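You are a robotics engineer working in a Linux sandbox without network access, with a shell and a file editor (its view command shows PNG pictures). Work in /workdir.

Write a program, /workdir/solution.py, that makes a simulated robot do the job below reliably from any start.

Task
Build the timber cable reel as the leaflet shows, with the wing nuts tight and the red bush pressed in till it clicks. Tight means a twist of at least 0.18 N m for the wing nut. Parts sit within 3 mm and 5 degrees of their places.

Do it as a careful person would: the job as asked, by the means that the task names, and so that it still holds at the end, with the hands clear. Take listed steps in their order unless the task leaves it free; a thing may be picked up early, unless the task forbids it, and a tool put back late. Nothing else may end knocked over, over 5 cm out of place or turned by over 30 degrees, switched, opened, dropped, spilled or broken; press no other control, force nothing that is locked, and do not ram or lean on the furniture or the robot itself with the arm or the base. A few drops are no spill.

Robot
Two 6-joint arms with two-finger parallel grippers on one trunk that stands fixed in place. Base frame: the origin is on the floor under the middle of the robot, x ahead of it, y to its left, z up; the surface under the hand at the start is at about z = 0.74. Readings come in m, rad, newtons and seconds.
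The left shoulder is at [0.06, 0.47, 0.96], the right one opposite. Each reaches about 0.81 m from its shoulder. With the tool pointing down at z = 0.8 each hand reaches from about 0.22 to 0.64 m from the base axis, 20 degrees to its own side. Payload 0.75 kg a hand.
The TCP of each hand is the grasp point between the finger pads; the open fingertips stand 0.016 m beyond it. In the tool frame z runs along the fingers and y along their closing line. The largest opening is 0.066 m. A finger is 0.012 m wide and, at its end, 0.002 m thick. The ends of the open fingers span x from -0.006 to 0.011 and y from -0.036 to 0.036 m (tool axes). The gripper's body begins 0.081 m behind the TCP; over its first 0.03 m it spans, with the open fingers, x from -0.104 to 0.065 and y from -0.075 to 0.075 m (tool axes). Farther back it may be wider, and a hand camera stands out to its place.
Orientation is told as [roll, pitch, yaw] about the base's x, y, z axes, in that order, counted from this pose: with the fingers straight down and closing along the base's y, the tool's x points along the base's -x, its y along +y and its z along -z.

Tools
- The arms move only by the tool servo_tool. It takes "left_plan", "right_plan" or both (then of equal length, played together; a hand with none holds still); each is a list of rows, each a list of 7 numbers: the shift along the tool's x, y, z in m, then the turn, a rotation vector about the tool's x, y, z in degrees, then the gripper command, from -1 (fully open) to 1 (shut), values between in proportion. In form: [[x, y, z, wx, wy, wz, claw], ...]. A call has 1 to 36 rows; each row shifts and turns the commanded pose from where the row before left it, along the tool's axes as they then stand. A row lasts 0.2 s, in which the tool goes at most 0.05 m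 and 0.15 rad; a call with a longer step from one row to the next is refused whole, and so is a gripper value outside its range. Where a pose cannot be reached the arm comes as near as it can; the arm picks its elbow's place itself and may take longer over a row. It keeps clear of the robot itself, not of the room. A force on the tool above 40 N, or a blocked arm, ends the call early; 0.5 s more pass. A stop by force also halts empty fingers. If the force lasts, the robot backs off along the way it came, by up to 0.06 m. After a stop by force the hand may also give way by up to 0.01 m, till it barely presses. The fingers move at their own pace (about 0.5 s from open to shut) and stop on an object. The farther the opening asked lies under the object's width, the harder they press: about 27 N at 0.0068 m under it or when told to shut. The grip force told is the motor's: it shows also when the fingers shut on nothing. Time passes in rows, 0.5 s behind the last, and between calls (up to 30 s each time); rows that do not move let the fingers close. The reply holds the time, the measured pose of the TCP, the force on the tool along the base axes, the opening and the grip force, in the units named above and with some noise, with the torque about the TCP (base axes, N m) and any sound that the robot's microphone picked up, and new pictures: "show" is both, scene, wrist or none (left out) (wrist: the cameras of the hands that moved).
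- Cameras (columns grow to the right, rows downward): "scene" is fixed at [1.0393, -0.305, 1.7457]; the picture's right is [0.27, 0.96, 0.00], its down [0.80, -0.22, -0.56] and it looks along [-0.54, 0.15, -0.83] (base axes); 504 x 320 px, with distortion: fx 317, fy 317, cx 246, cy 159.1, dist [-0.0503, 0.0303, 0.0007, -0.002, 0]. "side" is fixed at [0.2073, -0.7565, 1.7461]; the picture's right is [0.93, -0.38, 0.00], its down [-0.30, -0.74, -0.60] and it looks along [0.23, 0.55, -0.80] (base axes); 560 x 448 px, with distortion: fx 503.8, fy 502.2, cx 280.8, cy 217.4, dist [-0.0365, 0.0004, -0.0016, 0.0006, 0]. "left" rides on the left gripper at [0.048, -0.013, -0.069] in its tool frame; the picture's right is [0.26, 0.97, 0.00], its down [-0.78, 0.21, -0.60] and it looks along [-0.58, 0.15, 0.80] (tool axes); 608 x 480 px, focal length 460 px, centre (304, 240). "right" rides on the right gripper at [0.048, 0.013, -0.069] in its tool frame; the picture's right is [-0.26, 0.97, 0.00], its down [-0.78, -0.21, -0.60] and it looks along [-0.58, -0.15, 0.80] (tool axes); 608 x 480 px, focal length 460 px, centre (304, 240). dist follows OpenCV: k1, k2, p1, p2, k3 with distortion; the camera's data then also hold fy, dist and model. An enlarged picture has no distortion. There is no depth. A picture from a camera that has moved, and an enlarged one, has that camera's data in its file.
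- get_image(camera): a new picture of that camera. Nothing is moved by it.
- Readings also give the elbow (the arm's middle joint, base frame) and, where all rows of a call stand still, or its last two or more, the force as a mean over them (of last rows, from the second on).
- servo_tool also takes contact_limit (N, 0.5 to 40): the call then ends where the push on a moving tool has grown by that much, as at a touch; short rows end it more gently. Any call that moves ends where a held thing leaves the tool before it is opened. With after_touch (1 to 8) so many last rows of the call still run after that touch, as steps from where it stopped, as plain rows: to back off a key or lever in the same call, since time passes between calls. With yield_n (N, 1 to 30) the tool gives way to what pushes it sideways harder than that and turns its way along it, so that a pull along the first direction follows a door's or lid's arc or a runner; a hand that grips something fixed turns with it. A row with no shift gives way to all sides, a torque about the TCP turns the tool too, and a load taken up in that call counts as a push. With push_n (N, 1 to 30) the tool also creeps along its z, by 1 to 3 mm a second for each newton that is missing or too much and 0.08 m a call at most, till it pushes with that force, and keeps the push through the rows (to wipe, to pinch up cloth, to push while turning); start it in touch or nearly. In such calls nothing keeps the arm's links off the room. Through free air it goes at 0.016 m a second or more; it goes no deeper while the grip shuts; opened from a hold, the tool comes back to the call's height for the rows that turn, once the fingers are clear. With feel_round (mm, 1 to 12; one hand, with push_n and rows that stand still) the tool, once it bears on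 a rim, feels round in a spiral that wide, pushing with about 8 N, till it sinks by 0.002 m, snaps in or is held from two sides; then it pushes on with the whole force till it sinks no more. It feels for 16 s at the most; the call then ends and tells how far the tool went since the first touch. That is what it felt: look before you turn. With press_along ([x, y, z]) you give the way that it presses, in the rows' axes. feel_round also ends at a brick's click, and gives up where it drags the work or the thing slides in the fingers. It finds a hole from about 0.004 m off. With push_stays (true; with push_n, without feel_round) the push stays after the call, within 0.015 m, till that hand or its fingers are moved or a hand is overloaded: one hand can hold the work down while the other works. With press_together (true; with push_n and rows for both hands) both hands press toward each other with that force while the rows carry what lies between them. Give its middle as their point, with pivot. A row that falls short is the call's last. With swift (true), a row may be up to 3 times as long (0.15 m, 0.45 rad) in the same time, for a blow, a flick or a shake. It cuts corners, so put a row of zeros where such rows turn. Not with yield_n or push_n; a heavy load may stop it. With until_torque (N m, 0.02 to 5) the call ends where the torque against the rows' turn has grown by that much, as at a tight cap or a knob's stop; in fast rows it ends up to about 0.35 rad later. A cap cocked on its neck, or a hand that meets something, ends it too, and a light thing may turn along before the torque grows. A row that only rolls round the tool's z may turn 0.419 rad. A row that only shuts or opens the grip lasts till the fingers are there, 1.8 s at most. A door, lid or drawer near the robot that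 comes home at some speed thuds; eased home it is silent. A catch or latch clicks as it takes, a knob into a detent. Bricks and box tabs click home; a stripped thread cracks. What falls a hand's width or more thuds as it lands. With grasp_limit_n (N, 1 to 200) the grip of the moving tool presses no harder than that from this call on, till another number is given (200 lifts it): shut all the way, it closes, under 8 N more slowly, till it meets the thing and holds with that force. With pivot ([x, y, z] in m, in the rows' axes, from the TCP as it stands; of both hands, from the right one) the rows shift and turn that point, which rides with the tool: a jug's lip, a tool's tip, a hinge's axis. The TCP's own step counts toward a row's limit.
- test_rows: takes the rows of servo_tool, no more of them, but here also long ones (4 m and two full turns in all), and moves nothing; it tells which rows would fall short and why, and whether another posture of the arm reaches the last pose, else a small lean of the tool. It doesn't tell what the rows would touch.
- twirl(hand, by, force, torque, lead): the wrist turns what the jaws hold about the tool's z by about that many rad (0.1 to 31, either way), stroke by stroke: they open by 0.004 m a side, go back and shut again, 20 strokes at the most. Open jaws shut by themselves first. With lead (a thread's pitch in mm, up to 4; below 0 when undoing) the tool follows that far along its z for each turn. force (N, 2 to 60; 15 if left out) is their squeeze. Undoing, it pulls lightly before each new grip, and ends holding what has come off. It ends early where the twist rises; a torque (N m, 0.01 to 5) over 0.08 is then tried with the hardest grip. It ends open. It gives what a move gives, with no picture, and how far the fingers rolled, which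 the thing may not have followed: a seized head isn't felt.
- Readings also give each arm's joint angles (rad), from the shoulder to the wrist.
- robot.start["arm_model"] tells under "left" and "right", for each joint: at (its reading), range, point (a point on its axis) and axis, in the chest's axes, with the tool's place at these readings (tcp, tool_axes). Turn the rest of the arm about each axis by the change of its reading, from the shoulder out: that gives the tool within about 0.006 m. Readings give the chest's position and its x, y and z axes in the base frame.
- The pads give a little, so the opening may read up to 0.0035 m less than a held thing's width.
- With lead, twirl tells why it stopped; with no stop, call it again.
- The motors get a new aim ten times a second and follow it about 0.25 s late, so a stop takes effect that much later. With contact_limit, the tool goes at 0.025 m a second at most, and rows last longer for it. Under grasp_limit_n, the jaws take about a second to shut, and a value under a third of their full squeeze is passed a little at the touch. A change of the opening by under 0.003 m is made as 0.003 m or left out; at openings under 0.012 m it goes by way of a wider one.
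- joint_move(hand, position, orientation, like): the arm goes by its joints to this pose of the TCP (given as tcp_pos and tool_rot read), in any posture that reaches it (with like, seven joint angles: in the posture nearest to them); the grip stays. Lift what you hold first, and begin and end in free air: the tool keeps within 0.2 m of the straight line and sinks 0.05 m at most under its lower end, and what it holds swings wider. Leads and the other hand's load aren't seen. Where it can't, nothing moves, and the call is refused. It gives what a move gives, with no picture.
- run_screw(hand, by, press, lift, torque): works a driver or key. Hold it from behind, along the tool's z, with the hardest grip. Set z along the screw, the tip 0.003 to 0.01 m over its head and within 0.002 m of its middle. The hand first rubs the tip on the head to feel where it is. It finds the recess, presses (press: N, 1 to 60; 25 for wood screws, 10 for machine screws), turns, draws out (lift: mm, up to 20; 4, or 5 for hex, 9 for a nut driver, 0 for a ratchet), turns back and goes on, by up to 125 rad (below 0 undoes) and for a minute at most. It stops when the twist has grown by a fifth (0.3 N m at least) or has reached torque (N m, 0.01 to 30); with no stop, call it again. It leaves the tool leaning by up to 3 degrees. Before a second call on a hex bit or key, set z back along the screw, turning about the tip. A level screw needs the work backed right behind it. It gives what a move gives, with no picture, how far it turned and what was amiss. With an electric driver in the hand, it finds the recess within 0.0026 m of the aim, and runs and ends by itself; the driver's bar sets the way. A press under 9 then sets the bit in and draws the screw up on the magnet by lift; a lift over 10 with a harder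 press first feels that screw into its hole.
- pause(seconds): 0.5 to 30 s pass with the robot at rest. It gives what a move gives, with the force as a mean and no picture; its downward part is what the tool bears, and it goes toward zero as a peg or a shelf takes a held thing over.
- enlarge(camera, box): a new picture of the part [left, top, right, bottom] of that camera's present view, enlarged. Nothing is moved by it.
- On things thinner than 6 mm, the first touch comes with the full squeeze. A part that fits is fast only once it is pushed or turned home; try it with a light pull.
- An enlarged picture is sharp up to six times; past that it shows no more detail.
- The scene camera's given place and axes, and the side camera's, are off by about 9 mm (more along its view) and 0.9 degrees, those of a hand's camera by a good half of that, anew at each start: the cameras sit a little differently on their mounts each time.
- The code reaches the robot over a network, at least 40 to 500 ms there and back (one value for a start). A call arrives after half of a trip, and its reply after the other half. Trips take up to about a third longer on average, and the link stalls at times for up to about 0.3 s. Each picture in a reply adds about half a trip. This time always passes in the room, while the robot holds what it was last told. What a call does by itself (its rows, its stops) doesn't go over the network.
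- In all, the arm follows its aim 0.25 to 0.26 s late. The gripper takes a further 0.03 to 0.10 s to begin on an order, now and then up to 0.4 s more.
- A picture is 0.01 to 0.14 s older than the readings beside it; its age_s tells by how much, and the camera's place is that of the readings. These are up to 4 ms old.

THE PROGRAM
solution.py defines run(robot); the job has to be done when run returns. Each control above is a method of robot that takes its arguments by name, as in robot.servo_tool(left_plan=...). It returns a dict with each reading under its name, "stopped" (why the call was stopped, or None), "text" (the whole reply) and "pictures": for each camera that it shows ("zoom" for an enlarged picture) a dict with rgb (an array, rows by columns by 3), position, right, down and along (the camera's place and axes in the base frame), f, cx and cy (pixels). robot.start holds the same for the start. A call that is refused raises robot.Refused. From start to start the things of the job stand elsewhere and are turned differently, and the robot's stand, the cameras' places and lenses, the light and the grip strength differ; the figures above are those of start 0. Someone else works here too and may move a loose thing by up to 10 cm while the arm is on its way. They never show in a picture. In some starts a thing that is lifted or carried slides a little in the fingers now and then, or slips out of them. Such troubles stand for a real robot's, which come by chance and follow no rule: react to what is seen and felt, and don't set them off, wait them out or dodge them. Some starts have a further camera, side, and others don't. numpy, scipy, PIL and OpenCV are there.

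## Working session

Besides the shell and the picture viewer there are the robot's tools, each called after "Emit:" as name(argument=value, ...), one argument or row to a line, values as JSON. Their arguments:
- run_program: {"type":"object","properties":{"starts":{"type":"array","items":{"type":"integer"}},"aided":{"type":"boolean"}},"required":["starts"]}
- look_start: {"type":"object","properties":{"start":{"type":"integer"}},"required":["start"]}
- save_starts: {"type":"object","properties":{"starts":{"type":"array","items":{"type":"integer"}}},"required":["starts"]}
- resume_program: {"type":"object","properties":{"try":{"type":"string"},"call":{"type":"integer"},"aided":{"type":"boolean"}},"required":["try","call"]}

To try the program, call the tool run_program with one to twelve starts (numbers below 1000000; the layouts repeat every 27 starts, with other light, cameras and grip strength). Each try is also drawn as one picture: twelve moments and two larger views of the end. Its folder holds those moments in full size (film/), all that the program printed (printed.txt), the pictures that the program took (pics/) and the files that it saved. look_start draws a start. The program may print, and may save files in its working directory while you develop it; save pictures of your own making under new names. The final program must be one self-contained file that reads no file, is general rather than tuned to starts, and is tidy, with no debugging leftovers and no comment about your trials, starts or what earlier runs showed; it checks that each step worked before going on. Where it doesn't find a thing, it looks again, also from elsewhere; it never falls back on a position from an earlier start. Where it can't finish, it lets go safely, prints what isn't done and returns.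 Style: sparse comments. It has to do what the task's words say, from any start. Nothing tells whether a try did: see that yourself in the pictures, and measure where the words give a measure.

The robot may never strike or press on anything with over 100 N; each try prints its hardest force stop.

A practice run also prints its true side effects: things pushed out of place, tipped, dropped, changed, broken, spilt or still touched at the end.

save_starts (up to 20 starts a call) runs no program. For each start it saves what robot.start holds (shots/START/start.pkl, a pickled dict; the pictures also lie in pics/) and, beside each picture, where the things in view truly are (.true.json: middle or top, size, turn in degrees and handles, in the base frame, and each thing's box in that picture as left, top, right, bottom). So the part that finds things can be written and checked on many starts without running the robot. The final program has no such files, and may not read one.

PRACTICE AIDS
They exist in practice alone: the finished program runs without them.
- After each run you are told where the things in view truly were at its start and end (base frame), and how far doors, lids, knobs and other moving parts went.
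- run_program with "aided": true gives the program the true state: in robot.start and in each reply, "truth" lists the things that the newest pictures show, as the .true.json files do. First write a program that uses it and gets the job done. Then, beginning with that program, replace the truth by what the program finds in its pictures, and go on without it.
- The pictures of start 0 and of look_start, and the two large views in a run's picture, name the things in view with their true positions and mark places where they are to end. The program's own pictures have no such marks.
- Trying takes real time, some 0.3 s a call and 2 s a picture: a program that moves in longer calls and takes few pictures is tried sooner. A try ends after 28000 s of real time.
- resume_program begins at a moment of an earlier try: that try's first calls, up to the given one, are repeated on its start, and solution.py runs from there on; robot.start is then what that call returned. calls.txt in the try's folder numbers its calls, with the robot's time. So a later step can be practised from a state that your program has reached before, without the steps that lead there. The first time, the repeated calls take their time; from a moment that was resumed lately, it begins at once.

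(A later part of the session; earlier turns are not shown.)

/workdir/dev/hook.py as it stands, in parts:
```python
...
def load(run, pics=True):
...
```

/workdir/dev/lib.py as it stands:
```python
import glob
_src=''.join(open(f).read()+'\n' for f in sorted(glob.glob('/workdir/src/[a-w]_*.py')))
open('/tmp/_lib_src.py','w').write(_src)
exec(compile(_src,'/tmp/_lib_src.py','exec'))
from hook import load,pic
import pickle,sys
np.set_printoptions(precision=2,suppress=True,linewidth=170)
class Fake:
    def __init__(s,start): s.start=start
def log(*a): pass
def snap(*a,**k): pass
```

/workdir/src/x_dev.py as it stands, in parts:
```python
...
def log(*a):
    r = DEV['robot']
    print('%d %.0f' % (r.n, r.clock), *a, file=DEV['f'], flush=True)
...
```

```bash
cd /workdir && cat dev/hook.py dev/tt.py dev/stp.py dev/sm.py; ls keep/028_start81 | head -20; sed -n 30,110p keep/028_start81/dbg.txt | cut -c1-200
```

```text
import pickle, time
class Logged:
    """Wraps the robot and logs every call."""
    def __init__(s, robot, n0=0):
        s._r=robot; s.start=robot.start; s.Refused=robot.Refused; s.n=n0; s._f=open('log.pkl','wb'); s.t0=time.time(); s.npic=0
        s._dump('start',{},robot.start)
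    def _dump(s,name,k,r):
        s.last=r; s.clock=r.get('clock',getattr(s,'clock',0))
        q={a:b for a,b in r.items() if a!='pictures'}
        q['pictures']={c:{a:b for a,b in p.items() if a!='rgb'} for c,p in r.get('pictures',{}).items()}
        for c in q['pictures']: q['pictures'][c]['sum']=int(r['pictures'][c]['rgb'][::7,::7].sum()); s.npic+=1
        pickle.dump((s.n,name,k,q),s._f); s._f.flush()
    def __getattr__(s,name):
        f=getattr(s._r,name)
        def g(**k):
            r=f(**k); s.n+=1; s._dump(name,k,r); return r
        return g
def load(run, pics=True):
    import glob, cv2, os, json, numpy as np
    d=run if '/' in run else '/workdir/runs/'+run
    L=[]
    with open(d+'/log.pkl','rb') as f:
        while True:
            try: L.append(pickle.load(f))
            except EOFError: break
    files={}
    for j in sorted(glob.glob(d+'/pics/*.json'),key=lambda x:int(os.path.basename(x).split('_')[0])):
        if j.endswith('true.json'): continue
        files.setdefault(os.path.basename(j).split('_')[1][:-5],[]).append((j[:-5]+'.png',json.load(open(j))))
    for n,name,k,r in L:
        for c,p in r['pictures'].items():
            fl=files.get(c,[])
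            for i,(fn,js) in enumerate(fl):
                if np.allclose(js['position'],p['position'],atol=1e-6) and abs(js['cx']-p['cx'])<.06 and abs(js.get('age_s',0)-p.get('age_s',0))<1e-6:
                    p['file']=fn; del fl[:i+1]; break
    return L
def pic(p):
    import cv2
    q=dict(p); q['rgb']=cv2.imread(p['file'])[...,::-1].copy(); return q
from lib import *
L=load(sys.argv[1]); names=sys.argv[2].split(','); lo,hi=int(sys.argv[3]),int(sys.argv[4])
for n,name,k,r in L:
    if lo<=n<=hi and r.get('truth') and r['pictures']:
        for t in r['truth']:
            if any(x in t['name'] for x in names): print(n,{a:b for a,b in t.items() if a not in('box','boxes','size','handles')})
import sys
from hook import load
for a in sys.argv[1:]:
    s,n=a.split(':'); L=load('/workdir/keep/'+s if not s.isdigit() else '/workdir/keep/027_start'+s)
    for m,name,k,r in L:
        if m==int(n): print(a,name,len(k.get('right_plan',k.get('left_plan',[]))),r['stopped'],'|',r['text'][-760:].replace('\n',' / '))
import sys,glob,cv2,numpy as np
ims=[]
for a in sys.argv[2:]:
    s,n=a.split(':')
    for f in sorted(glob.glob(f'/workdir/keep/{sys.argv[1]}_start{s}/snaps/{int(n.split("_")[0]):04d}_{n.split("_")[1] if "_" in n else "*"}.jpg')):
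        i=cv2.imread(f); cv2.putText(i,s,(5,50),0,.8,(0,255,255),2); ims.append(i)
n=len(ims); c=1 if n==1 else 2 if n<=4 else 3
if n>1: ims=[cv2.resize(i,None,fx=.8 if n<=4 else .6,fy=.8 if n<=4 else .6,interpolation=cv2.INTER_AREA) for i in ims]
while len(ims)%c: ims.append(ims[0]*0)
cv2.imwrite('/workdir/v/a.png',np.vstack([np.hstack(ims[i:i+c]) for i in range(0,len(ims),c)]))
calls.txt
ck
dbg.txt
film
film.png
held.pkl
log.pkl
pics
printed.txt
snaps
snaps.pkl
solution.py
40 137   found stave 0.71 [571.8 215.1 796. ] 0 True
40 137   found stave 0.68 [477.5 109.6 796. ] 0 True
40 137   found stave 0.32 [ 179.  -346.8  796. ] 0 True
40 137   found stave 0.3 [ 468.5 -372.6  796. ] 0 True
40 137   found upper flange 0.77 [ 573.1 -478.4  755.8] 0 True
40 137   found washer 1.01 [317.4  96.6 758. ] 0 True
40 137   found washer 0.99 [317.2 155.9 758. ] 0 True
40 137   found washer 0.91 [317.1 216.3 758. ] 0 True
40 137   found washer 0.91 [316.2 276.  758. ] 0 True
40 137   found wing nut 0.85 [290.4 358.  751. ] 1 True
40 137   found wing nut 0.8 [522.7 354.9 751. ] 1 True
40 137   found wing nut 0.79 [421.6 381.9 751. ] 1 True
40 137   found wing nut 0.68 [369.5 277.9 751. ] 1 True
40 137   found bush 1.28 [ 372.7 -287.9  747.2] 0 True
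40 137 rack [524.5 188.3 740. ] 0.2103870175732843 -0.20743360167029035
40 137 === step 0 cpu 34 pics 39
40 137 site 0.9354731238582673 [ 0.4 -0.2  0.7]
40 137 shift bush [('right', 0.02)]
40 137 pick right bush [ 372.7 -287.9  740. ] tilt 0 q [ 0.5  0.5  2.   0.   0.6 -0. ]
42 165   see bush 0.97 92 [-2.5 -1.6  1.1 -0.9  1.8  0. ]
46 170   settle 3 [  1.3   1.3   1.   12.6 -11.3   7.7] -1.1
48 172   settle 1 [ 0.1 -1.4  0.1 -2.9 -2.1 -4.7] -0.1
49 173   grip 36.8 32.6 [-0.1  1.4 -0.1  2.9  2.1  4.7]
50 175 set right [ 400. -682.  740.] q [-0.6  0.5  1.9  0.   0.7 -1.1]
51 180   held [0.81, 0.8] 76 [ 0.  -0.2 -0.7  0.3 -0.5 -0. ]
54 183   settle 2 [ 1.2 -0.2  2.5 -1.2 -8.2 -8.7] -2.6
56 185   touch 3.0 [ 1.2  0.8  0.7  5.5 -1.  -5.2]
58 188 === step 0 cpu 35 pics 41
58 188 site 0.6354731238582674 [ 0.4 -0.2  0.7]
59 194   reel 0.95 293 [-0.4  0.3 -0.1  2.8  0.3 -0.6]
63 199   settle 3 [ -0.   -0.5  -1.3 -11.1   5.2   2.5] 1.3
64 200 drag [ -30.5 -101.3    0. ] 0.0072
68 208   reel 0.9 551 [-0.1 -0.  -0.1  0.7 -1.5 -6.9]
68 208 === step 0 cpu 35 pics 43
68 208 fetch tube 0.0
68 208 pick right tube [ 591.2 -290.6  740. ] tilt 0 q [ 0.3  0.9  0.9  0.   1.4 -0.2]
69 212   see tube 0.77 118 [-1.9 -0.6  0.   1.8  3.3 -0. ]
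73 217   settle 3 [ 1.6  1.2  1.7  5.8 -3.9 -1.3] -1.7
77 221   settle 3 [ 0.9 -0.5  0.5 -3.9 -1.6  1.3] -0.5
78 222   grip 25.3 33.2 [-0.9  0.5 -0.5  3.9  1.6 -1.3]
80 228   held [0.87, 0.89] 88 [-0.1 -0.1  0.2  6.1  0.3 -0. ]
80 228   reel 0.91 128 [-0.1  0.3  0.2  1.3  3.3 -0.3]
82 231   settle 1 [-0.5 -0.4 -0.  -1.8  9.8  2.8] 2.0
83 232   dip 0.0 -2.2
84 233   insert True [ 0.6  0.3 -0.4  1.  -2.3 -2.6]
87 238   reel 0.91 261 [-0.1  0.3 -0.1  2.8  0.7  5.7]
87 238   see tube 0.79 118 [-0.9 -0.3 -0.2 -2.8  4.6  0. ]
87 238   sits tube [-0.7 -0.1 -0.1 -2.8  4.6  0. ]
87 238 === step 1 cpu 37 pics 46
87 238 fetch stave inf
87 238 shift stave [('right', 4.12), ('left', 1.4)]
87 238 pick left stave [477.5 109.6 746. ] tilt 15 q [-0.8  0.7  1.3  0.2  0.9  2.3]
89 250   see stave 0.92 81 [0.1 0.4 1.3 1.6 2.2 8.3]
93 255   settle 3 [ 0.3 -0.2 -0.8 -2.2 -3.3  2.2] 0.8
94 256   settle 0 [-0.2  0.  -0.1  0.6 -1.2  2.7] 0.1
95 257   grip 15.1 33.2 [ 0.2 -0.   0.1 -0.6  1.2 -2.7]
96 259 set left [312.   2. 740.] q [-1.   1.   0.7 -0.1  1.6 -0.5]
97 265   held [0.77, 0.86] 133 [-0.1  0.4 -0.2 -3.3 -2.  -1.2]
99 268   settle 1 [ 0.7 -1.1 -2.1 -8.7 -5.9  4.9] 2.0
102 271   touch 7.0 [-0.7 -0.2  0.3  8.   6.3 -2.5]
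104 274 === step 1 cpu 38 pics 48
104 274 fetch stave 0.38
104 274 pick right stave [311.    2.2 740. ] tilt 15 q [ 1.2  0.8  1.1 -0.3  1.3 -1.4]
106 286   see stave 0.96 94 [ 1.9  0.1  1.6  1.3  3.5 -2.2]
110 290   settle 3 [ 1.5  1.5  1.1  7.  -9.1 -0.5] -1.1
115 295   settle 4 [-0.2 -0.4 -2.4 -6.3 -5.3  0.8] 2.4
116 297   grip 15.2 32.4 [ 0.3  0.4  2.4  6.3  5.3 -0.8]
119 307   held [0.74, 0.75] 171 [  0.2  -0.4  -0.7 -10.4   3.6  -6.3]
119 307   reel 1.0 40 [ 0.2  0.2  0.4  3.4 -0.8 -7. ]
122 310   settle 2 [ -0.4   0.   -0.  -13.1  -1.6   4. ] 1.3
124 312   dip 4.0 -2.0
125 314   insert True [ 0.1 -0.3  0.5  0.3  0.2 -5.1]
128 318   reel 0.99 120 [-0.5 -0.7  0.2  2.9 -0.1 -0. ]
128 318   see stave 0.86 98 [ 0.1 -0.1  1.8 -4.3 -6.2 -9.6]
128 318   sits stave [-0.2 -0.   0.4 -4.3 -6.2 -9.6]
128 318 === step 2 cpu 39 pics 51
128 318 fetch stave inf
128 318 shift stave [('left', 2.91)]
128 318 pick left stave [477.3 161.9 746. ] tilt 15 q [-0.6  0.9  0.9 -0.1  1.5 -0.6]
130 328   see stave 0.91 61 [-1.  -0.6  1.2 -0.2 -2.4 -0.4]
132 330   settle 1 [ 0.9  0.7  1.4 -5.  -0.6  3.3] -1.4
```

```bash
cd /workdir/dev && cat > tube.py <<'E'
import sys
from hook import load
for s in sys.argv[1:]:
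    L=load('/workdir/keep/'+s); last=None
    print('==',s)
    for n,name,k,r in L:
        for t in r.get('truth',[]) if r['pictures'] else []:
            if 'tube' in t['name']:
                v=(tuple(t['centre']),t.get('tilt'),t.get('yaw'))
                if last is None or max(abs(a-b) for a,b in zip(v[0],last[0]))>.002 or abs((v[1] or 0)-(last[1] or 0))>1: print(n,'(prev seen %s)'%ln if last else '',v); last=v
                ln=n
E
python3 tube.py 028_start81 028_start82 028_start93 028_start83 028_start98 028_start86
```

```text
== 028_start81
0  ((0.594, -0.295, 0.797), 0, -57.0)
80 (prev seen 69) ((0.399, -0.172, 0.837), 2, -41.0)
87 (prev seen 80) ((0.395, -0.171, 0.804), 0, -40.0)
231 (prev seen 220) ((0.402, -0.191, 0.802), 26, -29.0)
327 (prev seen 320) ((0.402, -0.197, 0.802), 26, -26.0)
360 (prev seen 352) ((0.405, -0.198, 0.803), 23, -27.0)
439 (prev seen 431) ((0.403, -0.199, 0.803), 23, -27.0)
== 028_start82
0  ((0.592, -0.309, 0.797), 0, -75.0)
48 (prev seen 41) ((0.367, -0.127, 0.835), 2, -69.0)
55 (prev seen 48) ((0.361, -0.13, 0.804), 0, -70.0)
179 (prev seen 173) ((0.36, -0.132, 0.804), 0, -70.0)
258 (prev seen 249) ((0.372, -0.117, 0.803), 22, 19.0)
== 028_start93
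0  ((0.489, -0.301, 0.797), 0, -78.0)
49 (prev seen 42) ((0.303, -0.042, 0.822), 1, -77.0)
58 (prev seen 49) ((0.303, -0.04, 0.797), 0, -78.0)
90 (prev seen 83) ((0.431, -0.209, 0.833), 1, -81.0)
97 (prev seen 90) ((0.432, -0.208, 0.804), 0, -80.0)
367 (prev seen 356) ((0.421, -0.193, 0.803), 22, -82.0)
413 (prev seen 401) ((0.418, -0.191, 0.803), 22, -82.0)
667 (prev seen 660) ((0.415, -0.194, 0.803), 22, -81.0)
700 (prev seen 689) ((0.414, -0.196, 0.803), 22, -80.0)
== 028_start83
0  ((0.483, -0.374, 0.797), 0, -107.0)
57 (prev seen 49) ((0.426, -0.211, 0.834), 1, -113.0)
65 (prev seen 57) ((0.422, -0.213, 0.804), 0, -112.0)
195 (prev seen 186) ((0.419, -0.214, 0.804), 0, -112.0)
438 (prev seen 429) ((0.418, -0.212, 0.804), 0, -112.0)
530 (prev seen 524) ((0.417, -0.214, 0.804), 0, -114.0)
544 (prev seen 539) ((0.415, -0.216, 0.804), 0, -115.0)
557 (prev seen 550) ((0.414, -0.218, 0.804), 0, -117.0)
641 (prev seen 633) ((0.415, -0.22, 0.804), 0, -118.0)
673 (prev seen 669) ((0.414, -0.222, 0.804), 0, -119.0)
765 (prev seen 759) ((0.412, -0.223, 0.804), 0, -118.0)
770 (prev seen 765) ((0.41, -0.225, 0.804), 0, -117.0)
780 (prev seen 775) ((0.408, -0.226, 0.804), 0, -116.0)
800 (prev seen 795) ((0.406, -0.228, 0.804), 0, -115.0)
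861 (prev seen 851) ((0.405, -0.231, 0.804), 0, -116.0)
877 (prev seen 872) ((0.401, -0.234, 0.804), 0, -116.0)
896 (prev seen 890) ((0.398, -0.237, 0.804), 0, -116.0)
901 (prev seen 896) ((0.396, -0.239, 0.804), 0, -116.0)
906 (prev seen 901) ((0.394, -0.241, 0.804), 0, -116.0)
== 028_start98
0  ((0.54, -0.417, 0.797), 0, -112.0)
58 (prev seen 49) ((0.483, -0.254, 0.837), 2, -110.0)
65 (prev seen 58) ((0.481, -0.253, 0.804), 0, -109.0)
177 (prev seen 165) ((0.479, -0.253, 0.804), 0, -109.0)
== 028_start86
0  ((0.596, -0.313, 0.797), 0, -103.0)
62 (prev seen 54) ((0.44, -0.224, 0.838), 2, -93.0)
70 (prev seen 62) ((0.437, -0.231, 0.804), 0, -94.0)
432 (prev seen 425) ((0.435, -0.232, 0.804), 0, -94.0)
510 (prev seen 501) ((0.438, -0.231, 0.804), 0, -95.0)
609 (prev seen 597) ((0.436, -0.233, 0.804), 0, -97.0)
631 (prev seen 623) ((0.434, -0.236, 0.804), 0, -98.0)
644 (prev seen 636) ((0.432, -0.239, 0.804), 0, -100.0)
662 (prev seen 655) ((0.43, -0.24, 0.804), 0, -101.0)
732 (prev seen 726) ((0.429, -0.242, 0.804), 0, -101.0)
737 (prev seen 732) ((0.427, -0.243, 0.804), 0, -101.0)
748 (prev seen 743) ((0.425, -0.245, 0.804), 0, -102.0)
759 (prev seen 755) ((0.423, -0.246, 0.804), 0, -102.0)
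830 (prev seen 823) ((0.422, -0.248, 0.804), 0, -101.0)
857 (prev seen 851) ((0.42, -0.247, 0.804), 0, -101.0)
926 (prev seen 916) ((0.415, -0.25, 0.804), 0, -101.0)
936 (prev seen 932) ((0.413, -0.252, 0.804), 0, -102.0)
951 (prev seen 945) ((0.41, -0.255, 0.804), 0, -102.0)
955 (prev seen 951) ((0.408, -0.257, 0.804), 0, -103.0)
961 (prev seen 955) ((0.405, -0.259, 0.804), 0, -104.0)
971 (prev seen 966) ((0.404, -0.261, 0.804), 0, -104.0)
```

```bash
cd /workdir && awk '$1>=205 && $1<=245' keep/028_start81/dbg.txt | cut -c1-170; echo; awk '$1>=238 && $1<=268' keep/028_start82/dbg.txt | cut -c1-170; echo; awk '$1>=340 && $1<=386' keep/028_start93/dbg.txt | cut -c1-170
```

```text
207 473   settle 2 [ 0.6 -0.7 -0.4 -7.2  3.5 -0.6] 0.5
208 474   grip 15.2 32.8 [-0.6  0.6  0.5  7.2 -3.5  0.6]
209 476 set left [312.   0. 740.] q [-1.   0.9  0.8 -0.2  1.5 -0.7]
210 479   held [0.74, 0.74] 127 [ 0.2 -0.2  0.2  8.2  3.5  3.5]
213 483   settle 2 [  1.5  -1.2   4.9 -10.   -7.5  -0.6] -4.9
216 486   touch 7.0 [-0.2  1.4  0.   5.5 -0.5 -2.6]
218 489 === step 4 cpu 43 pics 63
218 489 fetch stave 0.63
218 489 pick right stave [311.8   1.7 740. ] tilt 15 q [ 1.2  0.7  1.2 -0.3  1.2 -1.6]
220 500   see stave 0.98 88 [2.  1.  1.6 0.2 3.1 7.3]
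224 505   settle 3 [  6.4  -4.7  -7.1 -16.8   4.6 -17.8] 7.1
227 508   settle 2 [-0.2  1.1  0.8  2.   0.2 -0. ] -0.8
228 510   grip 0.0 25.3 [ 0.2 -1.1 -0.8 -2.  -0.2  0. ]
228 510 TROUBLE Trouble('the fingers missed the stave')
230 513 === step 4 cpu 43 pics 64
230 513 fetch stave 2.28
230 513 pick right stave [314.    2.8 740. ] tilt 30 q [ 1.3  0.8  1.2 -0.6  1.2  1.7]
231 519   see stave 0.19 64 [ -12.5   -7.5    2.2    0.2    0.2 -199.6]
232 520   see stave 0.25 65 [-27.9 -27.9  -2.    0.4   0.2 225.3]
232 520 TROUBLE Lost('the stave was lost from sight')
236 546   closer stave 0.74 [324.7 -51.2 755.1] [740.] [(0.64, array([327. , -54.1, 748.1]))]
236 546   found stave 0.64 [327.  -54.1 748.1] 1 True
236 546 === step 4 cpu 47 pics 68
236 546 fetch stave inf
236 546 shift stave []
236 546 fetch stave inf
236 546 shift stave [('left', 2.55)]
236 546 pick left stave [572.5 162.8 746. ] tilt 30 q [-0.7  0.7  1.3  0.5  0.7  2.2]
238 559   see stave 0.93 112 [-0.4  0.3  2.2  4.4 -2.1  4.2]
241 563   settle 2 [ 0.5 -0.2  1.4  0.5 -8.6  1.1] -1.3
244 566   settle 2 [-0.6 -0.8  0.8  0.2 -0.9 -3.3] -0.8
245 567   grip 15.1 33.2 [ 0.6  0.8 -0.8 -0.2  0.9  3.3]

238 542   touch 7.0 [ 0.7  1.8 -0.1  1.3  0.3 -4.9]
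240 545 === step 5 cpu 46 pics 68
240 545 fetch stave 0.4
240 545 pick right stave [238.7 -18.1 740. ] tilt 15 q [ 1.2  0.8  1.1 -0.   1.4 -0.3]
242 557   see stave 0.89 128 [ 0.2 -0.6  0.9  4.2  1.7  7.8]
244 560   settle 1 [-0.6  0.6  0.1 11.9  7.  -0.8] -0.2
246 562   settle 1 [-0.5  0.3  0.8  4.9  3.2  0.5] -0.8
247 564   grip 15.2 31.2 [ 0.5 -0.3 -0.8 -4.9 -3.2 -0.5]
249 570   held [0.69, 0.69] 219 [ 0.3 -0.5 -1.  -4.8  2.4 -4.1]
249 570   reel 0.87 68 [ 1.7  0.3 -0.2  2.1  2.2 -3.9]
253 575   settle 3 [ 0.1  0.1 -0.  -4.4 -3.9  2.3] 2.6
254 576   dip 0.0 1.0
255 578   insert True [ 0.4 -0.2  0.6  3.4 -5.4  3.5]
258 582   reel 0.91 142 [ 0.1 -0.4 -0.3  2.1  1.3  0.7]
258 582   see stave 0.87 98 [ 0.4  0.2 -2.5  0.   1.8 -1.8]
258 582   sits stave [ 0.6 -0.1 -0.6  0.   1.8 -1.8]
258 582 === step 6 cpu 47 pics 71
258 582 fetch stave inf
258 582 shift stave [('left', 2.0)]
258 582 pick left stave [436.1 205.9 746. ] tilt 15 q [-0.5  0.7  1.3 -0.1  1.4 -0.5]
260 594   see stave 0.95 76 [-3.4  0.   1.4 -3.2 -7.   5.9]
263 598   settle 2 [ 0.3 -0.7  0.5  1.  -7.   1.4] -0.6
264 599   settle 0 [-1.1  0.4 -0.8  1.2  3.  -0.6] 0.8
265 600   grip 15.2 31.3 [ 1.  -0.4  0.8 -1.2 -3.   0.6]
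266 602 set left [242. -20. 740.] q [-1.2  1.   0.8  0.1  1.6  0.3]
267 606   held [0.63, 0.64] 180 [ 0.1 -0.2 -0.1 -4.6 -0.4  0.3]

340 892   settle 0 [ 0.2  0.3  1.6 -2.3 -1.8  1.3] -1.6
342 894   touch 3.0 [ 0.3  0.3  0.5 -2.3  7.2  2.5]
344 896 === step 3 cpu 160 pics 134
344 896 fetch stave 0.55
344 896 pick right stave [316.  -43.8 740. ] tilt 15 q [1.  0.8 1.  0.2 1.5 0.5]
346 908   see stave 0.96 118 [ 0.3  0.3  1.2  2.8 -4.   7.7]
349 911   settle 2 [ 0.3 -0.4 -2.5 -0.2 -0.  -3.8] 2.5
353 914   settle 3 [ 0.3  0.9  0.1  9.8  1.3 -0.5] -0.2
354 916   grip 15.2 33.0 [-0.4 -0.8 -0.2 -9.8 -1.3  0.5]
356 922   held [0.75, 0.75] 169 [-0.2 -0.9 -0.1 17.5 -3.8  5.3]
356 922   reel 0.96 60 [-0.3 -0.5 -0.3  2.9  3.7 -0.3]
362 927   settle 5 [-0.4  0.  -0.  -4.4  3.9 -0.3] 1.5
365 929   dip 8.0 5.7
365 929   insert False [ 1.5  0.5  8.7  5.  -5.9  2.2]
367 932   held [0.77, 0.78] 166 [-0.1 -0.1  0.2  4.8  0.1  5.2]
367 932   reel 0.95 67 [  1.5   0.1  -0.3   4.7   4.1 -10.8]
369 934   settle 1 [-0.4 -0.4 -0.   0.9  2.9 -1.7] 7.0
372 936   dip 8.0 5.3
372 936   insert False [ 1.6 -0.3  8.3 -2.5 -6.1  3.8]
374 938   held [0.78, 0.77] 166 [-0.  -0.1  0.   0.8  0.4  1.7]
374 938   reel 0.98 65 [-0.1 -0.3 -0.3  2.6  4.  -0.7]
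380 944   settle 5 [-0.1 -1.  -0.  -1.2  1.3  4.5] 3.2
383 947   dip 8.0 5.1
383 947   insert False [ 0.6  0.2  8.1 -2.1  0.1  0.6]
384 948 TROUBLE Trouble('the stave does not go in')
384 948 set right [ 408. -672.  740.] q [-0.5  0.5  1.6  0.1  1.3 -0. ]
385 954   held [0.74, 0.82] 165 [ -0.9   0.3   3.8 -14.5   7.8  -2.9]
386 955   settle 0 [-0.2 -0.5  1.2 -6.5 -6.1  2.7] -1.3
```

```bash
cd /workdir/dev && cat > tr.py <<'E'
import sys,numpy as np
from hook import load
np.set_printoptions(precision=3,suppress=True,linewidth=200)
L=load('/workdir/keep/'+sys.argv[1]); lo,hi=int(sys.argv[2]),int(sys.argv[3])
for n,name,k,r in L:
    if lo<=n<=hi:
        for side in('right','left'):
            if side+'_plan' in k:
                P=np.array(k[side+'_plan'])
                print(n,side[0],len(P),'sum',(P[:,:3].sum(0)*1e3).round(1),P[:,3:6].sum(0).round(1),'c%.2f'%P[-1,6],'p',(np.array(r[side+'_tcp_pos'])*1e3).round(1),'rot',np.array(r[side+'_tool_rot']).round(2),'F',np.array(r[side+'_contact_force']).round(0),'w%.1f'%(r[side+'_width']*1e3),'t%.1f'%r['clock'],r['stopped'] or '',r['text'].partition('heard:')[2].partition('\n')[0])
E
python3 tr.py 028_start81 218 232; echo; python3 tr.py 028_start82 247 259;  echo; python3 tr.py 028_start93 354 368
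```

```text
218 l 5 sum [ -3.    0.3 -36.9] [-0.4  0.9 -0.6] c0.15 p [328.7 -13.5 875.6] rot [-0.01  0.21 -0.28] F [-11.  16.  -1.] w28.1 t489.1  
219 l 23 sum [ 261.3  627.9 -203. ] [ -2.8 -14.7 -13.1] c0.15 p [ 207.   629.1 1020.7] rot [ 0.02 -0.04 -0.03] F [5. 4. 1.] w28.1 t494.5  
220 r 26 sum [-780.1 -148.    68.2] [  18.1   13.2 -163.8] c0.15 p [297.2   1.  866.3] rot [0.03 0.26 2.9 ] F [-3. -9.  1.] w27.9 t500.5  
221 r 3 sum [ 3.  -4.4 34.3] [ 0.9 -0.8 -0.1] c0.15 p [302.9  16.3 853. ] rot [-0.04  0.26  2.91] F [-3.  0. 16.] w28.4 t502.1  
222 r 1 sum [6.9 9.5 8.7] [-1.5 -0.6  0.7] c0.15 p [303.3  15.4 853.2] rot [-0.04  0.26  2.91] F [-1. 13. 21.] w28.5 t503.1  
223 r 1 sum [6.5 8.9 8. ] [-1.4 -0.2  1.1] c0.15 p [303.2  12.1 853.4] rot [-0.03  0.25  2.91] F [-1. 16. 26.] w28.6 t504.1  
224 r 1 sum [5.9 5.5 8.6] [-1.4 -0.1  0.7] c0.15 p [303.4   9.9 853.5] rot [-0.02  0.25  2.91] F [-6.  6. 31.] w28.6 t505.0  
225 r 3 sum [ 6.9 -0.8 16.7] [-0.3  0.2  0.8] c0.15 p [340.1 -30.2 804.5] rot [0.07 0.24 2.83] F [1. 3. 3.] w27.9 t506.4  
226 r 2 sum [-29.6 -21.2 -42.1] [ 5.1  0.7 -3.3] c0.15 p [304.2  -3.6 815. ] rot [0.04 0.24 2.91] F [ 1.  2. -6.] w27.9 t507.5  
227 r 1 sum [ 11.2  -8.5 -20.2] [2.7 0.4 0.8] c0.15 p [312.5   3.6 835.9] rot [-0.    0.25  2.9 ] F [ 0.  1. -6.] w27.9 t508.5  
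228 r 2 sum [0. 0. 0.] [0. 0. 0.] c1.00 p [313.2   4.9 837.7] rot [-0.01  0.25  2.9 ] F [-1.  1. -5.] w0.0 t509.9  
229 r 3 sum [-3.1  1.5  7.3] [-0.7 -0.1 -0.2] c0.64 p [313.3   5.  838.2] rot [-0.01  0.25  2.89] F [-1. -2. -1.] w12.0 t511.3  
230 r 4 sum [  0.3  -3.3 -55.3] [ 0.9 -0.1 -0. ] c0.64 p [302.9   9.9 883. ] rot [-0.02  0.26  2.89] F [ 1.  0. -5.] w12.0 t512.8  
231 r 27 sum [ 3.9 13.1 18.5] [  8.3   2.3 179.1] c0.15 p [295.2   9.8 878.1] rot [ 0.   -0.51 -0.24] F [-2. -6.  1.] w28.0 t519.1  
232 r 1 sum [0. 0. 0.] [0. 0. 0.] c0.15 p [295.2   9.8 878.1] rot [ 0.   -0.51 -0.24] F [-1. -6.  1.] w28.0 t520.3  

247 r 2 sum [0. 0. 0.] [0. 0. 0.] c1.00 p [234.5   1.5 835.8] rot [0.03 0.18 1.57] F [ 4. 14.  0.] w15.2 t563.6  
248 r 4 sum [  5.3   0.8 -30.8] [ 0.  -0.1 -0.5] c1.00 p [234.   -0.8 861.5] rot [0.03 0.18 1.57] F [ 0.  1. -6.] w15.2 t565.2  
249 r 21 sum [ 89.  -70.9  27.7] [ 15.6   0.2 -71.2] c1.00 p [371.1 -36.8 867.2] rot [-0.09  0.22  2.82] F [-0.  1.  3.] w15.2 t570.3  
250 r 3 sum [ 1.3 15.8  8.3] [0.7 0.2 1.2] c1.00 p [369.9 -49.7 858.5] rot [-0.11  0.22  2.8 ] F [1. 1. 2.] w15.2 t572.1  
251 r 1 sum [-2.5  1.7  1.4] [-0.2 -0.6 -0.3] c1.00 p [368.3 -51.  855.4] rot [-0.1   0.21  2.8 ] F [1. 2. 3.] w15.2 t573.2  
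252 r 1 sum [ 0.6  0.1 -0. ] [-0.   0.2 -0.6] c1.00 p [367.9 -51.6 854.4] rot [-0.1   0.22  2.81] F [0. 0. 1.] w15.2 t574.2  
253 r 1 sum [ 0.6  0.1 -0. ] [-0.   0.2  0.7] c1.00 p [368.4 -51.8 854.3] rot [-0.1   0.22  2.8 ] F [1. 1. 2.] w15.2 t575.2  
254 r 1 sum [-2.7  3.1  9.6] [-1.1 -0.3 -0.2] c1.00 p [368.1 -52.5 847.6] rot [-0.09  0.22  2.8 ] F [0. 0. 3.] w15.2 t576.2  
255 r 3 sum [-3.7  1.2  8.3] [-0.2  0.2 -0.3] c1.00 p [367.7 -52.4 844.2] rot [-0.1   0.22  2.81] F [ 2.  5. 13.] w15.2 t577.6  
256 r 3 sum [  5.1  -4.4 -13.9] [1.8 0.5 0.3] c0.27 p [367.2 -52.9 843.9] rot [-0.1   0.22  2.81] F [ 4.  7. -0.] w24.2 t579.0  
257 r 4 sum [ -2.   -6.8 -53.6] [ 0.9 -0.1 -0.4] c0.27 p [355.4 -52.9 885. ] rot [-0.09  0.22  2.81] F [ 0.  0. -6.] w24.2 t580.6  
258 r 3 sum [0. 0. 0.] [0. 0. 0.] c-1.00 p [355.2 -52.3 886.6] rot [-0.09  0.22  2.82] F [ 0.  0. -6.] w65.9 t582.2  
259 r 26 sum [ 655.1  213.6 -122.7] [-11.9  -2.7 161.6] c-1.00 p [ 215.5 -619.5 1025.6] rot [ 0.02 -0.11  0.  ] F [ 4. -5.  3.] w65.9 t589.5  

354 r 2 sum [0. 0. 0.] [0. 0. 0.] c1.00 p [322.4 -36.4 838.3] rot [0.04 0.26 0.5 ] F [-2. -2.  2.] w15.2 t915.5  
355 r 4 sum [  9.    2.8 -44.5] [-0.7 -1.4 -0.2] c1.00 p [322.3 -36.4 868.7] rot [0.04 0.25 0.5 ] F [ 2.  2. -5.] w15.2 t916.9  
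356 r 20 sum [   6.  -262.3   15. ] [  7.5   0.5 -32.9] c1.00 p [ 510.1 -238.5  864.5] rot [0.03 0.21 1.09] F [1. 0. 3.] w15.2 t921.6  
357 r 3 sum [-1.7 14.9  9.4] [-0.4  0.  -0. ] c1.00 p [ 495.6 -230.   854.1] rot [0.04 0.21 1.08] F [1. 1. 2.] w15.2 t923.0  
358 r 1 sum [ 1.5 -2.5 -0. ] [ 0.7  0.4 -0.5] c1.00 p [ 497.1 -231.7  853.6] rot [0.03 0.21 1.09] F [2. 1. 2.] w15.2 t923.8  
359 r 1 sum [ 4.  -0.4  4.2] [-0.5  0.6 -0. ] c1.00 p [ 495.8 -233.5  851.5] rot [0.03 0.22 1.09] F [3. 2. 6.] w15.2 t924.6  
360 r 1 sum [-1.9 -1.5 -3.1] [ 0.3 -0.5 -0.1] c1.00 p [ 496.2 -234.5  851.8] rot [0.03 0.22 1.09] F [-8. -5.  1.] w15.2 t925.4  
361 r 1 sum [-1.7  0.8 -1.4] [-0.3 -0.5  0.1] c1.00 p [ 496.4 -234.4  851.8] rot [0.04 0.22 1.09] F [-10.  -7.  -0.] w15.2 t926.2  
362 r 1 sum [-1.6  0.6 -1.5] [ 0.2 -0.2  0.3] c1.00 p [ 497.3 -233.3  852. ] rot [0.04 0.22 1.09] F [-4. -2.  1.] w15.2 t927.0  
363 r 1 sum [-0.2  0.8 10. ] [-0.6  1.  -0.1] c1.00 p [ 497.7 -233.1  851.6] rot [0.04 0.22 1.09] F [-8. -4.  8.] w15.2 t927.8  
364 r 1 sum [1.  1.4 7.9] [-0.5  0.8 -0.1] c1.00 p [ 498.  -233.   851.2] rot [0.04 0.22 1.09] F [-5. -4. 17.] w15.2 t928.6  
365 r 1 sum [-0.1  0.3  4.6] [-0.3  0.4 -0. ] c1.00 p [ 498.  -233.   851.2] rot [0.04 0.22 1.09] F [-3. -1. 20.] w15.2 t929.4  
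366 r 2 sum [  2.7  -2.5 -41.5] [ 2.  -3.2 -0.3] c1.00 p [ 498.6 -232.2  855.7] rot [0.04 0.22 1.1 ] F [ 2.  1. -5.] w15.2 t930.4  
367 r 3 sum [  3.3 -15.4   5.9] [-0.6  1.8  0.1] c1.00 p [ 511.3 -241.1  865.9] rot [0.04 0.22 1.09] F [-12.  -7.  -0.] w15.2 t931.6  
368 r 3 sum [-3.3 15.6 10.3] [-0.4 -0.8  0.6] c1.00 p [ 500.2 -231.6  858.6] rot [0.04 0.21 1.09] F [-2. -1.  1.] w15.2 t933.1  
```

```bash
cd /workdir/dev && python3 sm.py 028 81:220_see 81:231_see 82:249_reel 82:258_reel 93:356_reel 93:367_reel
```

```text
(no output)
```

View /workdir/v/a.png

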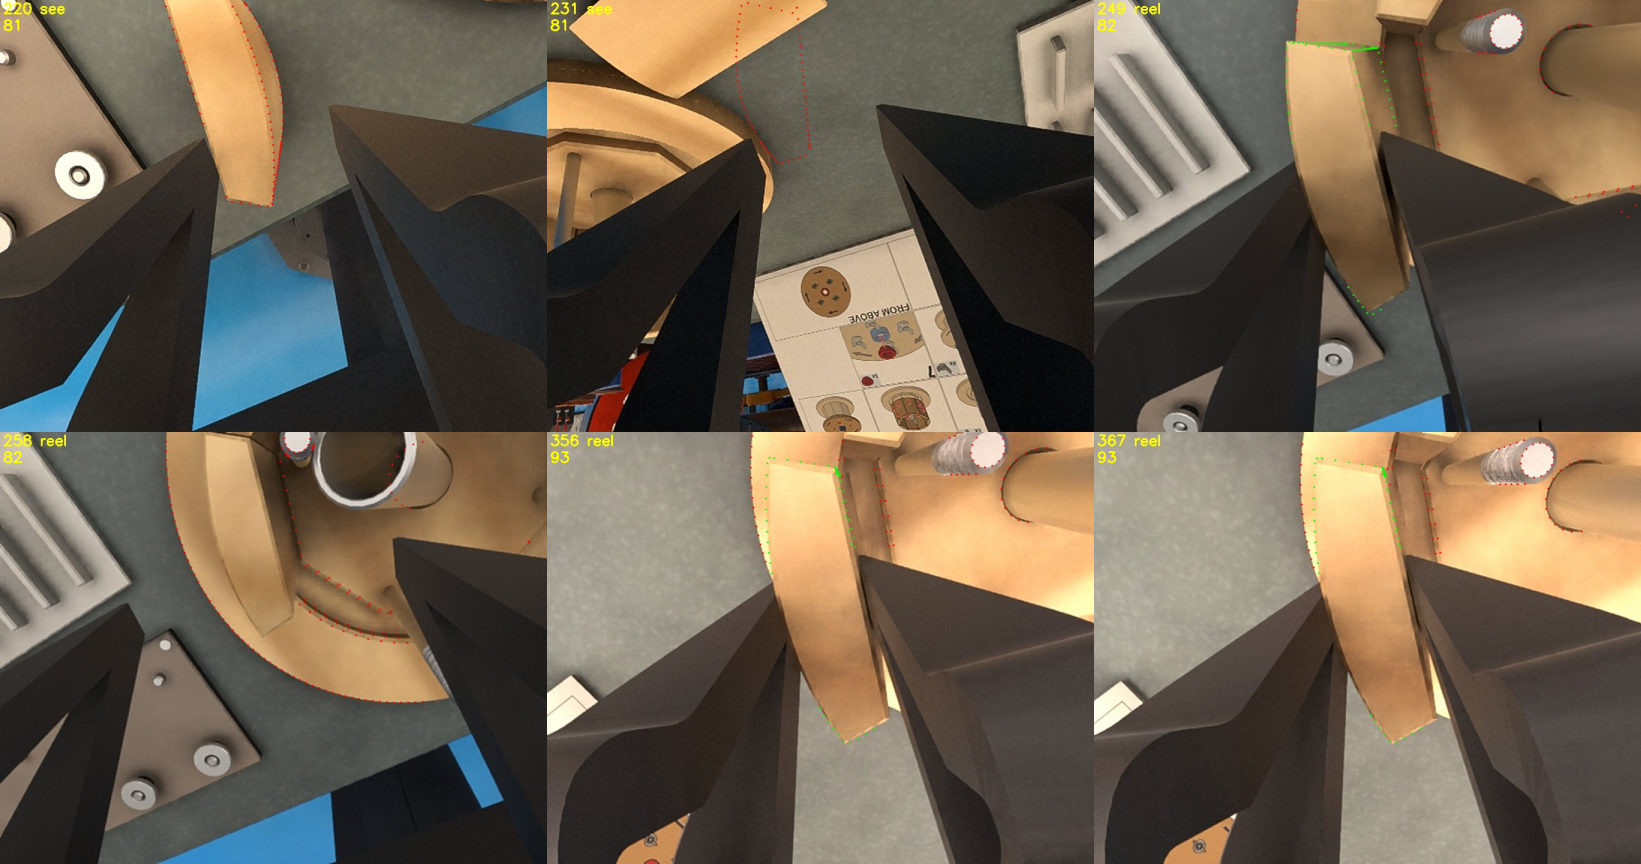

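```bash
cd /workdir/dev && python3 tr.py 028_start81 105 116; python3 stp.py 028_start81:220 028_start81:221 028_start81:106; grep -n "pick right stave" ../keep/028_start81/dbg.txt | cut -c1-150
```

```text
105 l 25 sum [ 374.7  610.7 -184.6] [ -1.2 -16.7 -28.2] c0.15 p [ 206.2  629.4 1015.8] rot [ 0.   -0.04 -0.03] F [4. 6. 2.] w28.1 t279.7  
106 r 26 sum [-808.8  -41.8   56.2] [  17.    15.1 -149. ] c0.15 p [297.2   8.1 864.4] rot [0.03 0.26 2.64] F [ -6. -14.  -1.] w28.0 t285.7  
107 r 2 sum [ 4.5 -2.2 36.7] [ 0.2 -0.2  0.9] c0.15 p [310.1   6.3 834.3] rot [0.02 0.25 2.62] F [1. 2. 2.] w28.0 t287.1  
108 r 1 sum [  1.7  -0.4 -12.5] [ 1.  -0.5 -0. ] c0.15 p [308.5   2.9 830.2] rot [0.03 0.26 2.63] F [ 6. 17. -4.] w28.0 t288.2  
109 r 1 sum [  3.3  -4.2 -15.7] [ 2.  -0.3  0.4] c0.15 p [310.    5.9 843.9] rot [0.   0.25 2.63] F [ 2.  8. -4.] w28.0 t289.1  
110 r 1 sum [-0.3  0.3 -2.2] [-0.3 -0.2  0.2] c0.15 p [308.5   5.6 845.1] rot [0.01 0.24 2.63] F [ 1.  4. -5.] w28.0 t290.3  
111 r 2 sum [-1.8  3.1 28. ] [-1.2  0.6 -0.3] c0.15 p [313.6   7.6 838.2] rot [-0.01  0.25  2.62] F [1. 1. 3.] w28.0 t291.4  
112 r 1 sum [-2.3  2.5  2. ] [-0.5 -0.5 -0.5] c0.15 p [311.5   5.5 834.3] rot [0.   0.24 2.63] F [-2. -5.  2.] w28.0 t292.4  
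113 r 1 sum [ 1.8 -1.1 -2.6] [0.1 0.4 0.4] c0.15 p [312.6   5.  834.2] rot [0.   0.24 2.63] F [-1. -2.  1.] w28.0 t293.3  
114 r 1 sum [  2.   -3.4 -17.2] [ 1.7 -0.8  0.6] c0.15 p [310.8   5.2 836.8] rot [0.   0.24 2.62] F [ 3.  7. -5.] w28.0 t294.3  
115 r 1 sum [ 1.4 -1.9 -0. ] [ 0.5  0.4 -0.5] c0.15 p [312.4   6.1 839. ] rot [-0.01  0.24  2.62] F [ 5. 13. -3.] w28.0 t295.3  
116 r 2 sum [0. 0. 0.] [0. 0. 0.] c1.00 p [313.2   5.7 839.6] rot [-0.01  0.24  2.62] F [2. 5. 0.] w15.2 t296.7  
028_start81:220 servo_tool 26 None | _pos: [0.206, 0.6285, 1.0203] / left_tool_rot: [0.014, -0.04, -0.033] / left_contact_force: [4.4, 3.4, 2.2] / left_wrist_torque: [0.1, -0.1, 0.04] / left_width: 0.0281 / left_grasp_force: 0.1 / left_joint angles: [-0.846, -0.496, 0.0, 2.175, 0.021, 1.426, -0.881] / left_elbow: [0.0, 0.402, 1.252] / right_tcp_pos: [0.2972, 0.001, 0.8663] / right_tool_rot: [0.03, 0.26, 2.899] / right_contact_force: [-3.2, -8.9, 0.7] / right_wrist_torque: [-0.07, 0.04, -0.06] / right_width: 0.0279 / right_grasp_force: 0.0 / right_joint angles: [1.203, 0.698, 0.0, 1.185, -0.276, 1.267, -1.609] / right_elbow: [0.1461, -0.2471, 1.1509] / right joints allow a turn about the tool's z of: [4.538, -1.396] / chest position: [-0.0002, -0.0001, 0.96] / chest axes: [[1.0, 0.0, 0.0], [0.0, 1.0, 0.0], [0.0, 0.0, 1.0]]
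028_start81:221 servo_tool 3 None | , 0.6284, 1.0201] / left_tool_rot: [0.014, -0.04, -0.032] / left_contact_force: [3.6, 2.9, 1.4] / left_wrist_torque: [0.01, 0.0, -0.03] / left_width: 0.0281 / left_grasp_force: 0.1 / left_joint angles: [-0.846, -0.496, 0.0, 2.175, 0.021, 1.426, -0.881] / left_elbow: [0.0, 0.402, 1.252] / right_tcp_pos: [0.3029, 0.0163, 0.853] / right_tool_rot: [-0.035, 0.262, 2.907] / right_contact_force: [-2.6, 0.2, 15.6] / right_wrist_torque: [0.02, -0.02, -0.07] / right_width: 0.0284 / right_grasp_force: 1.3 / right_joint angles: [1.201, 0.728, 0.0, 1.178, -0.278, 1.176, -1.613] / right_elbow: [0.148, -0.2431, 1.145] / right joints allow a turn about the tool's z of: [4.538, -1.396] / chest position: [-0.0004, 0.0, 0.96] / chest axes: [[1.0, 0.0, 0.0002], [0.0, 1.0, -0.0001], [-0.0002, 0.0001, 1.0]]
028_start81:106 servo_tool 26 None | [0.2054, 0.6284, 1.0155] / left_tool_rot: [0.002, -0.042, -0.032] / left_contact_force: [3.2, 3.7, 0.2] / left_wrist_torque: [0.09, -0.15, 0.02] / left_width: 0.0281 / left_grasp_force: 0.0 / left_joint angles: [-0.857, -0.487, 0.0, 2.185, 0.031, 1.415, -0.894] / left_elbow: [0.0021, 0.4039, 1.253] / right_tcp_pos: [0.2972, 0.0081, 0.8644] / right_tool_rot: [0.03, 0.255, 2.639] / right_contact_force: [-5.5, -13.7, -1.1] / right_wrist_torque: [0.28, 0.0, 0.0] / right_width: 0.028 / right_grasp_force: 0.1 / right_joint angles: [1.203, 0.78, 0.0, 1.038, -0.253, 1.393, -1.381] / right_elbow: [0.1508, -0.2341, 1.1313] / right joints allow a turn about the tool's z of: [4.363, -1.571] / chest position: [-0.0002, -0.0001, 0.96] / chest axes: [[1.0, 0.0, 0.0], [0.0, 1.0, 0.0], [0.0, 0.0, 1.0]]
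92:104 274 pick right stave [311.    2.2 740. ] tilt 15 q [ 1.2  0.8  1.1 -0.3  1.3 -1.4]
119:142 345 pick right stave [311.1  -0.2 740. ] tilt 15 q [ 1.1  0.7  1.4 -0.2  1.   1. ]
146:183 422 pick right stave [311.   -0.5 740. ] tilt 15 q [ 1.2  0.7  1.2 -0.3  1.2 -1.6]
173:218 489 pick right stave [311.8   1.7 740. ] tilt 15 q [ 1.2  0.7  1.2 -0.3  1.2 -1.6]
181:230 513 pick right stave [314.    2.8 740. ] tilt 30 q [ 1.3  0.8  1.2 -0.6  1.2  1.7]
205:252 579 pick right stave [415.7  13.  740. ] tilt 15 q [ 1.   0.9  0.9 -0.2  1.2 -2.1]
224:279 649 pick right stave [323.9  -4.2 748.1] tilt 90 q [ 1.   0.7  1.5  0.   0.9 -0.7]
236:294 682 pick right stave [ 379.1 -621.3  748.1] tilt 60 q [ 0.1  0.5  2.2 -0.8  0.7 -0.8]
247:309 715 pick right stave [ 379.8 -570.2  740. ] tilt 15 q [-0.3  0.4  1.9  0.   1.1 -0. ]
274:344 784 pick right stave [310.4 -40.1 740. ] tilt 15 q [1.  0.8 1.  0.1 1.5 0.4]
301:379 852 pick right stave [312.  -40.8 740. ] tilt 15 q [1.  0.8 1.  0.1 1.5 0.4]
328:419 933 pick right stave [312.9 -40.2 740. ] tilt 15 q [1.  0.8 1.  0.1 1.5 0.4]
```

```bash
cd /workdir/dev && cat > q0.py <<'E'
import sys,glob,numpy as np
from hook import load
np.set_printoptions(precision=3,suppress=True,linewidth=200)
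for i,d in enumerate(sorted(glob.glob('/workdir/keep/02[78]_start*'))):
    import pickle
    L=[]
    with open(d+'/log.pkl','rb') as f:
        while True:
            try: L.append(pickle.load(f))
            except EOFError: break
    if i==0: print(L[0][3]['arm_model']['right']['range'], L[0][3]['arm_model']['left']['range'])
    for side,sg in(('right',1),('left',-1)):
        Q=np.array([[r[side+'_joint angles'][0]*sg,n]+list(r[side+'_tcp_pos'])+list(r[side+'_contact_force'])+list(r[side+'_joint angles'][1:]) for n,_,k,r in L if side+'_plan' in k])
        o=np.argsort(-Q[:,0])[:2]
        print(d[-12:],side,(Q[:,0]>1.18).sum(),Q[o[0]])
E
python3 q0.py
```

```text
[[-3.05433, 3.05433], [-1.81514, 1.22173], [0.0, 0.0], [0.03491, 3.10669], [-3.05433, 3.05433], [-1.8326, 2.19911], [-3.05433, 3.05433]] [[-3.05433, 3.05433], [-1.81514, 1.22173], [0.0, 0.0], [0.03491, 3.10669], [-3.05433, 3.05433], [-1.8326, 2.19911], [-3.05433, 3.05433]]
/027_start57 right 2 [  1.192  11.      0.379  -0.055   1.025  -6.7   -17.     -3.6     0.846   0.      0.597  -0.878   1.951  -0.949]
/027_start57 left 0 [ 0.241 33.     0.307  0.537  1.062  6.3    1.7    3.6   -0.201  0.     1.803 -0.031  1.756  0.11 ]
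/027_start58 right 17 [ 1.429 11.     0.259 -0.093  0.995  1.4    9.3   -0.6    0.276  0.     1.637 -0.813  1.438 -0.515]
/027_start58 left 0 [ 0.283 40.     0.365  0.517  1.015  7.3    1.4    0.1   -0.098  0.     1.85   0.202  1.492  0.927]
/027_start60 right 42 [   1.482 1032.       0.242   -0.023    0.91    -0.6      1.3      3.3      0.599    0.       1.405   -0.796    1.412    1.991]
/027_start60 left 0 [  0.234 978.      0.322   0.529   1.031  -5.9    -1.4    -4.2    -0.145   0.      1.847   0.016   1.663   0.159]
/027_start61 right 24 [ 1.438 13.     0.272 -0.082  0.988  0.4    0.3    2.2    0.236  0.     1.777 -0.993  1.243 -2.332]
/027_start61 left 0 [ 0.239 33.     0.317  0.53   1.061  6.5    0.7    1.5   -0.183  0.     1.782  0.01   1.742  0.18 ]
/027_start65 right 45 [ 1.494 13.     0.252 -0.029  0.978  1.3   11.2   -1.6    0.401  0.     1.55  -0.951  1.321 -2.372]
/027_start65 left 0 [ 0.241 34.     0.299  0.531  1.079  3.     0.8   -1.    -0.211  0.     1.758 -0.014  1.841  0.089]
/027_start67 right 3 [ 1.515 12.     0.248  0.03   0.985 -0.8    1.9    2.3    0.586  0.     1.227 -0.946  1.412 -2.461]
/027_start67 left 0 [ 0.258 34.     0.303  0.522  1.066  6.6    2.     1.8   -0.23   0.     1.819  0.059  1.765  0.11 ]
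/027_start69 right 67 [ 1.456 13.     0.269 -0.044  0.99   0.3    0.9    4.5    0.344  0.     1.611 -0.976  1.286 -2.368]
/027_start69 left 0 [ 0.251 34.     0.308  0.53   1.052  6.2    1.5    3.6   -0.194  0.     1.826  0.017  1.733  0.082]
/027_start70 right 36 [ 1.456 13.     0.268 -0.04   0.984  0.7   11.2   -0.3    0.363  0.     1.593 -0.963  1.285 -2.382]
/027_start70 left 0 [ 0.274 34.     0.319  0.529  1.064  7.     1.2    2.8   -0.192  0.     1.784  0.066  1.731  0.051]
/027_start72 right 20 [ 1.504 13.     0.243 -0.099  0.99   1.2    8.7   -0.4    0.168  0.     1.866 -0.974  1.269 -2.274]
/027_start72 left 0 [ 0.271 33.     0.301  0.537  1.071  4.7    0.9    1.    -0.206  0.     1.778  0.     1.808  0.056]
/027_start74 right 2 [  1.401  13.      0.248  -0.006   1.02   -1.3   -11.6    -3.3     0.567   0.      0.983  -0.571   1.7    -2.354]
/027_start74 left 0 [  0.36  559.      0.285   0.586   1.024   5.8     1.4     3.3    -0.25    0.      1.974  -0.15    1.562  -0.909]
/028_start81 right 14 [ 1.47  13.     0.268  0.     0.987  1.2   14.7   -2.     0.485  0.     1.389 -0.953  1.34  -2.431]
/028_start81 left 0 [  0.866 420.      0.203   0.629   1.021   4.3     4.6     2.     -0.503   0.      2.175   0.03    1.431  -0.901]
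/028_start82 right 78 [  1.363  11.      0.277  -0.038   1.007  -3.    -12.9    -3.1     0.567   0.      1.08   -0.674   1.73   -1.658]
/028_start82 left 0 [  0.878 241.      0.195   0.621   1.02    4.7     4.9     1.     -0.494   0.      2.175   0.038   1.491  -0.874]
/028_start83 right 61 [ 1.419 12.     0.274 -0.107  0.99  -1.6   -6.     0.3    0.155  0.     1.883 -1.002  1.206 -2.318]
/028_start83 left 0 [  0.862 214.      0.203   0.619   1.019   3.9     4.1     3.     -0.492   0.      2.176   0.058   1.471  -0.93 ]
/028_start86 right 4 [ 1.381 12.     0.301 -0.054  0.989 -0.4    1.5    3.5    0.328  0.     1.639 -0.998  1.222 -2.407]
/028_start86 left 0 [  0.89  544.      0.2     0.614   1.025   5.4     5.      2.1    -0.504   0.      2.168   0.091   1.51   -0.85 ]
/028_start89 right 14 [ 1.421 13.     0.287 -0.028  0.983  0.7    3.3    3.1    0.412  0.     1.524 -0.976  1.271 -2.416]
/028_start89 left 0 [  0.864 668.      0.205   0.62    1.023   4.5     5.3     2.4    -0.501   0.      2.171   0.063   1.464  -0.876]
/028_start90 right 17 [   1.381 1280.       0.264   -0.021    0.804   -2.4     -8.6      2.3      0.684    0.       1.562   -0.764    0.99     1.855]
/028_start90 left 0 [  0.864 877.      0.202   0.622   1.023   4.2     4.7     1.6    -0.489   0.      2.159   0.049   1.482  -0.836]
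/028_start91 right 62 [ 1.428 13.     0.275 -0.081  0.987  0.4   10.7   -0.5    0.237  0.     1.775 -0.99   1.229 -2.337]
/028_start91 left 0 [  0.848 191.      0.199   0.623   1.022   3.9     4.      0.8    -0.492   0.      2.166   0.016   1.482  -0.873]
/028_start93 right 3 [ 1.295 13.     0.336 -0.057  0.992  2.8   10.6   -2.2    0.335  0.     1.607 -0.991  1.161 -2.468]
/028_start93 left 0 [  0.853 519.      0.195   0.626   1.024   4.9     4.5     1.6    -0.501   0.      2.164  -0.005   1.48   -0.819]
/028_start95 right 51 [  1.447  10.      0.25   -0.014   0.97   -1.4   -10.2    -2.1     0.442   0.      1.422  -0.756   1.321  -0.637]
/028_start95 left 0 [  0.885 892.      0.193   0.611   1.024   3.      3.8     2.5    -0.501   0.      2.166   0.065   1.545  -0.857]
/028_start98 right 2 [ 1.215 10.     0.336 -0.138  1.033  3.9   11.7   -0.1    0.4    0.     1.353 -0.815  1.749 -0.682]
/028_start98 left 0 [  0.876 198.      0.195   0.621   1.021   4.5     4.7     1.4    -0.492   0.      2.171   0.038   1.496  -0.843]
```

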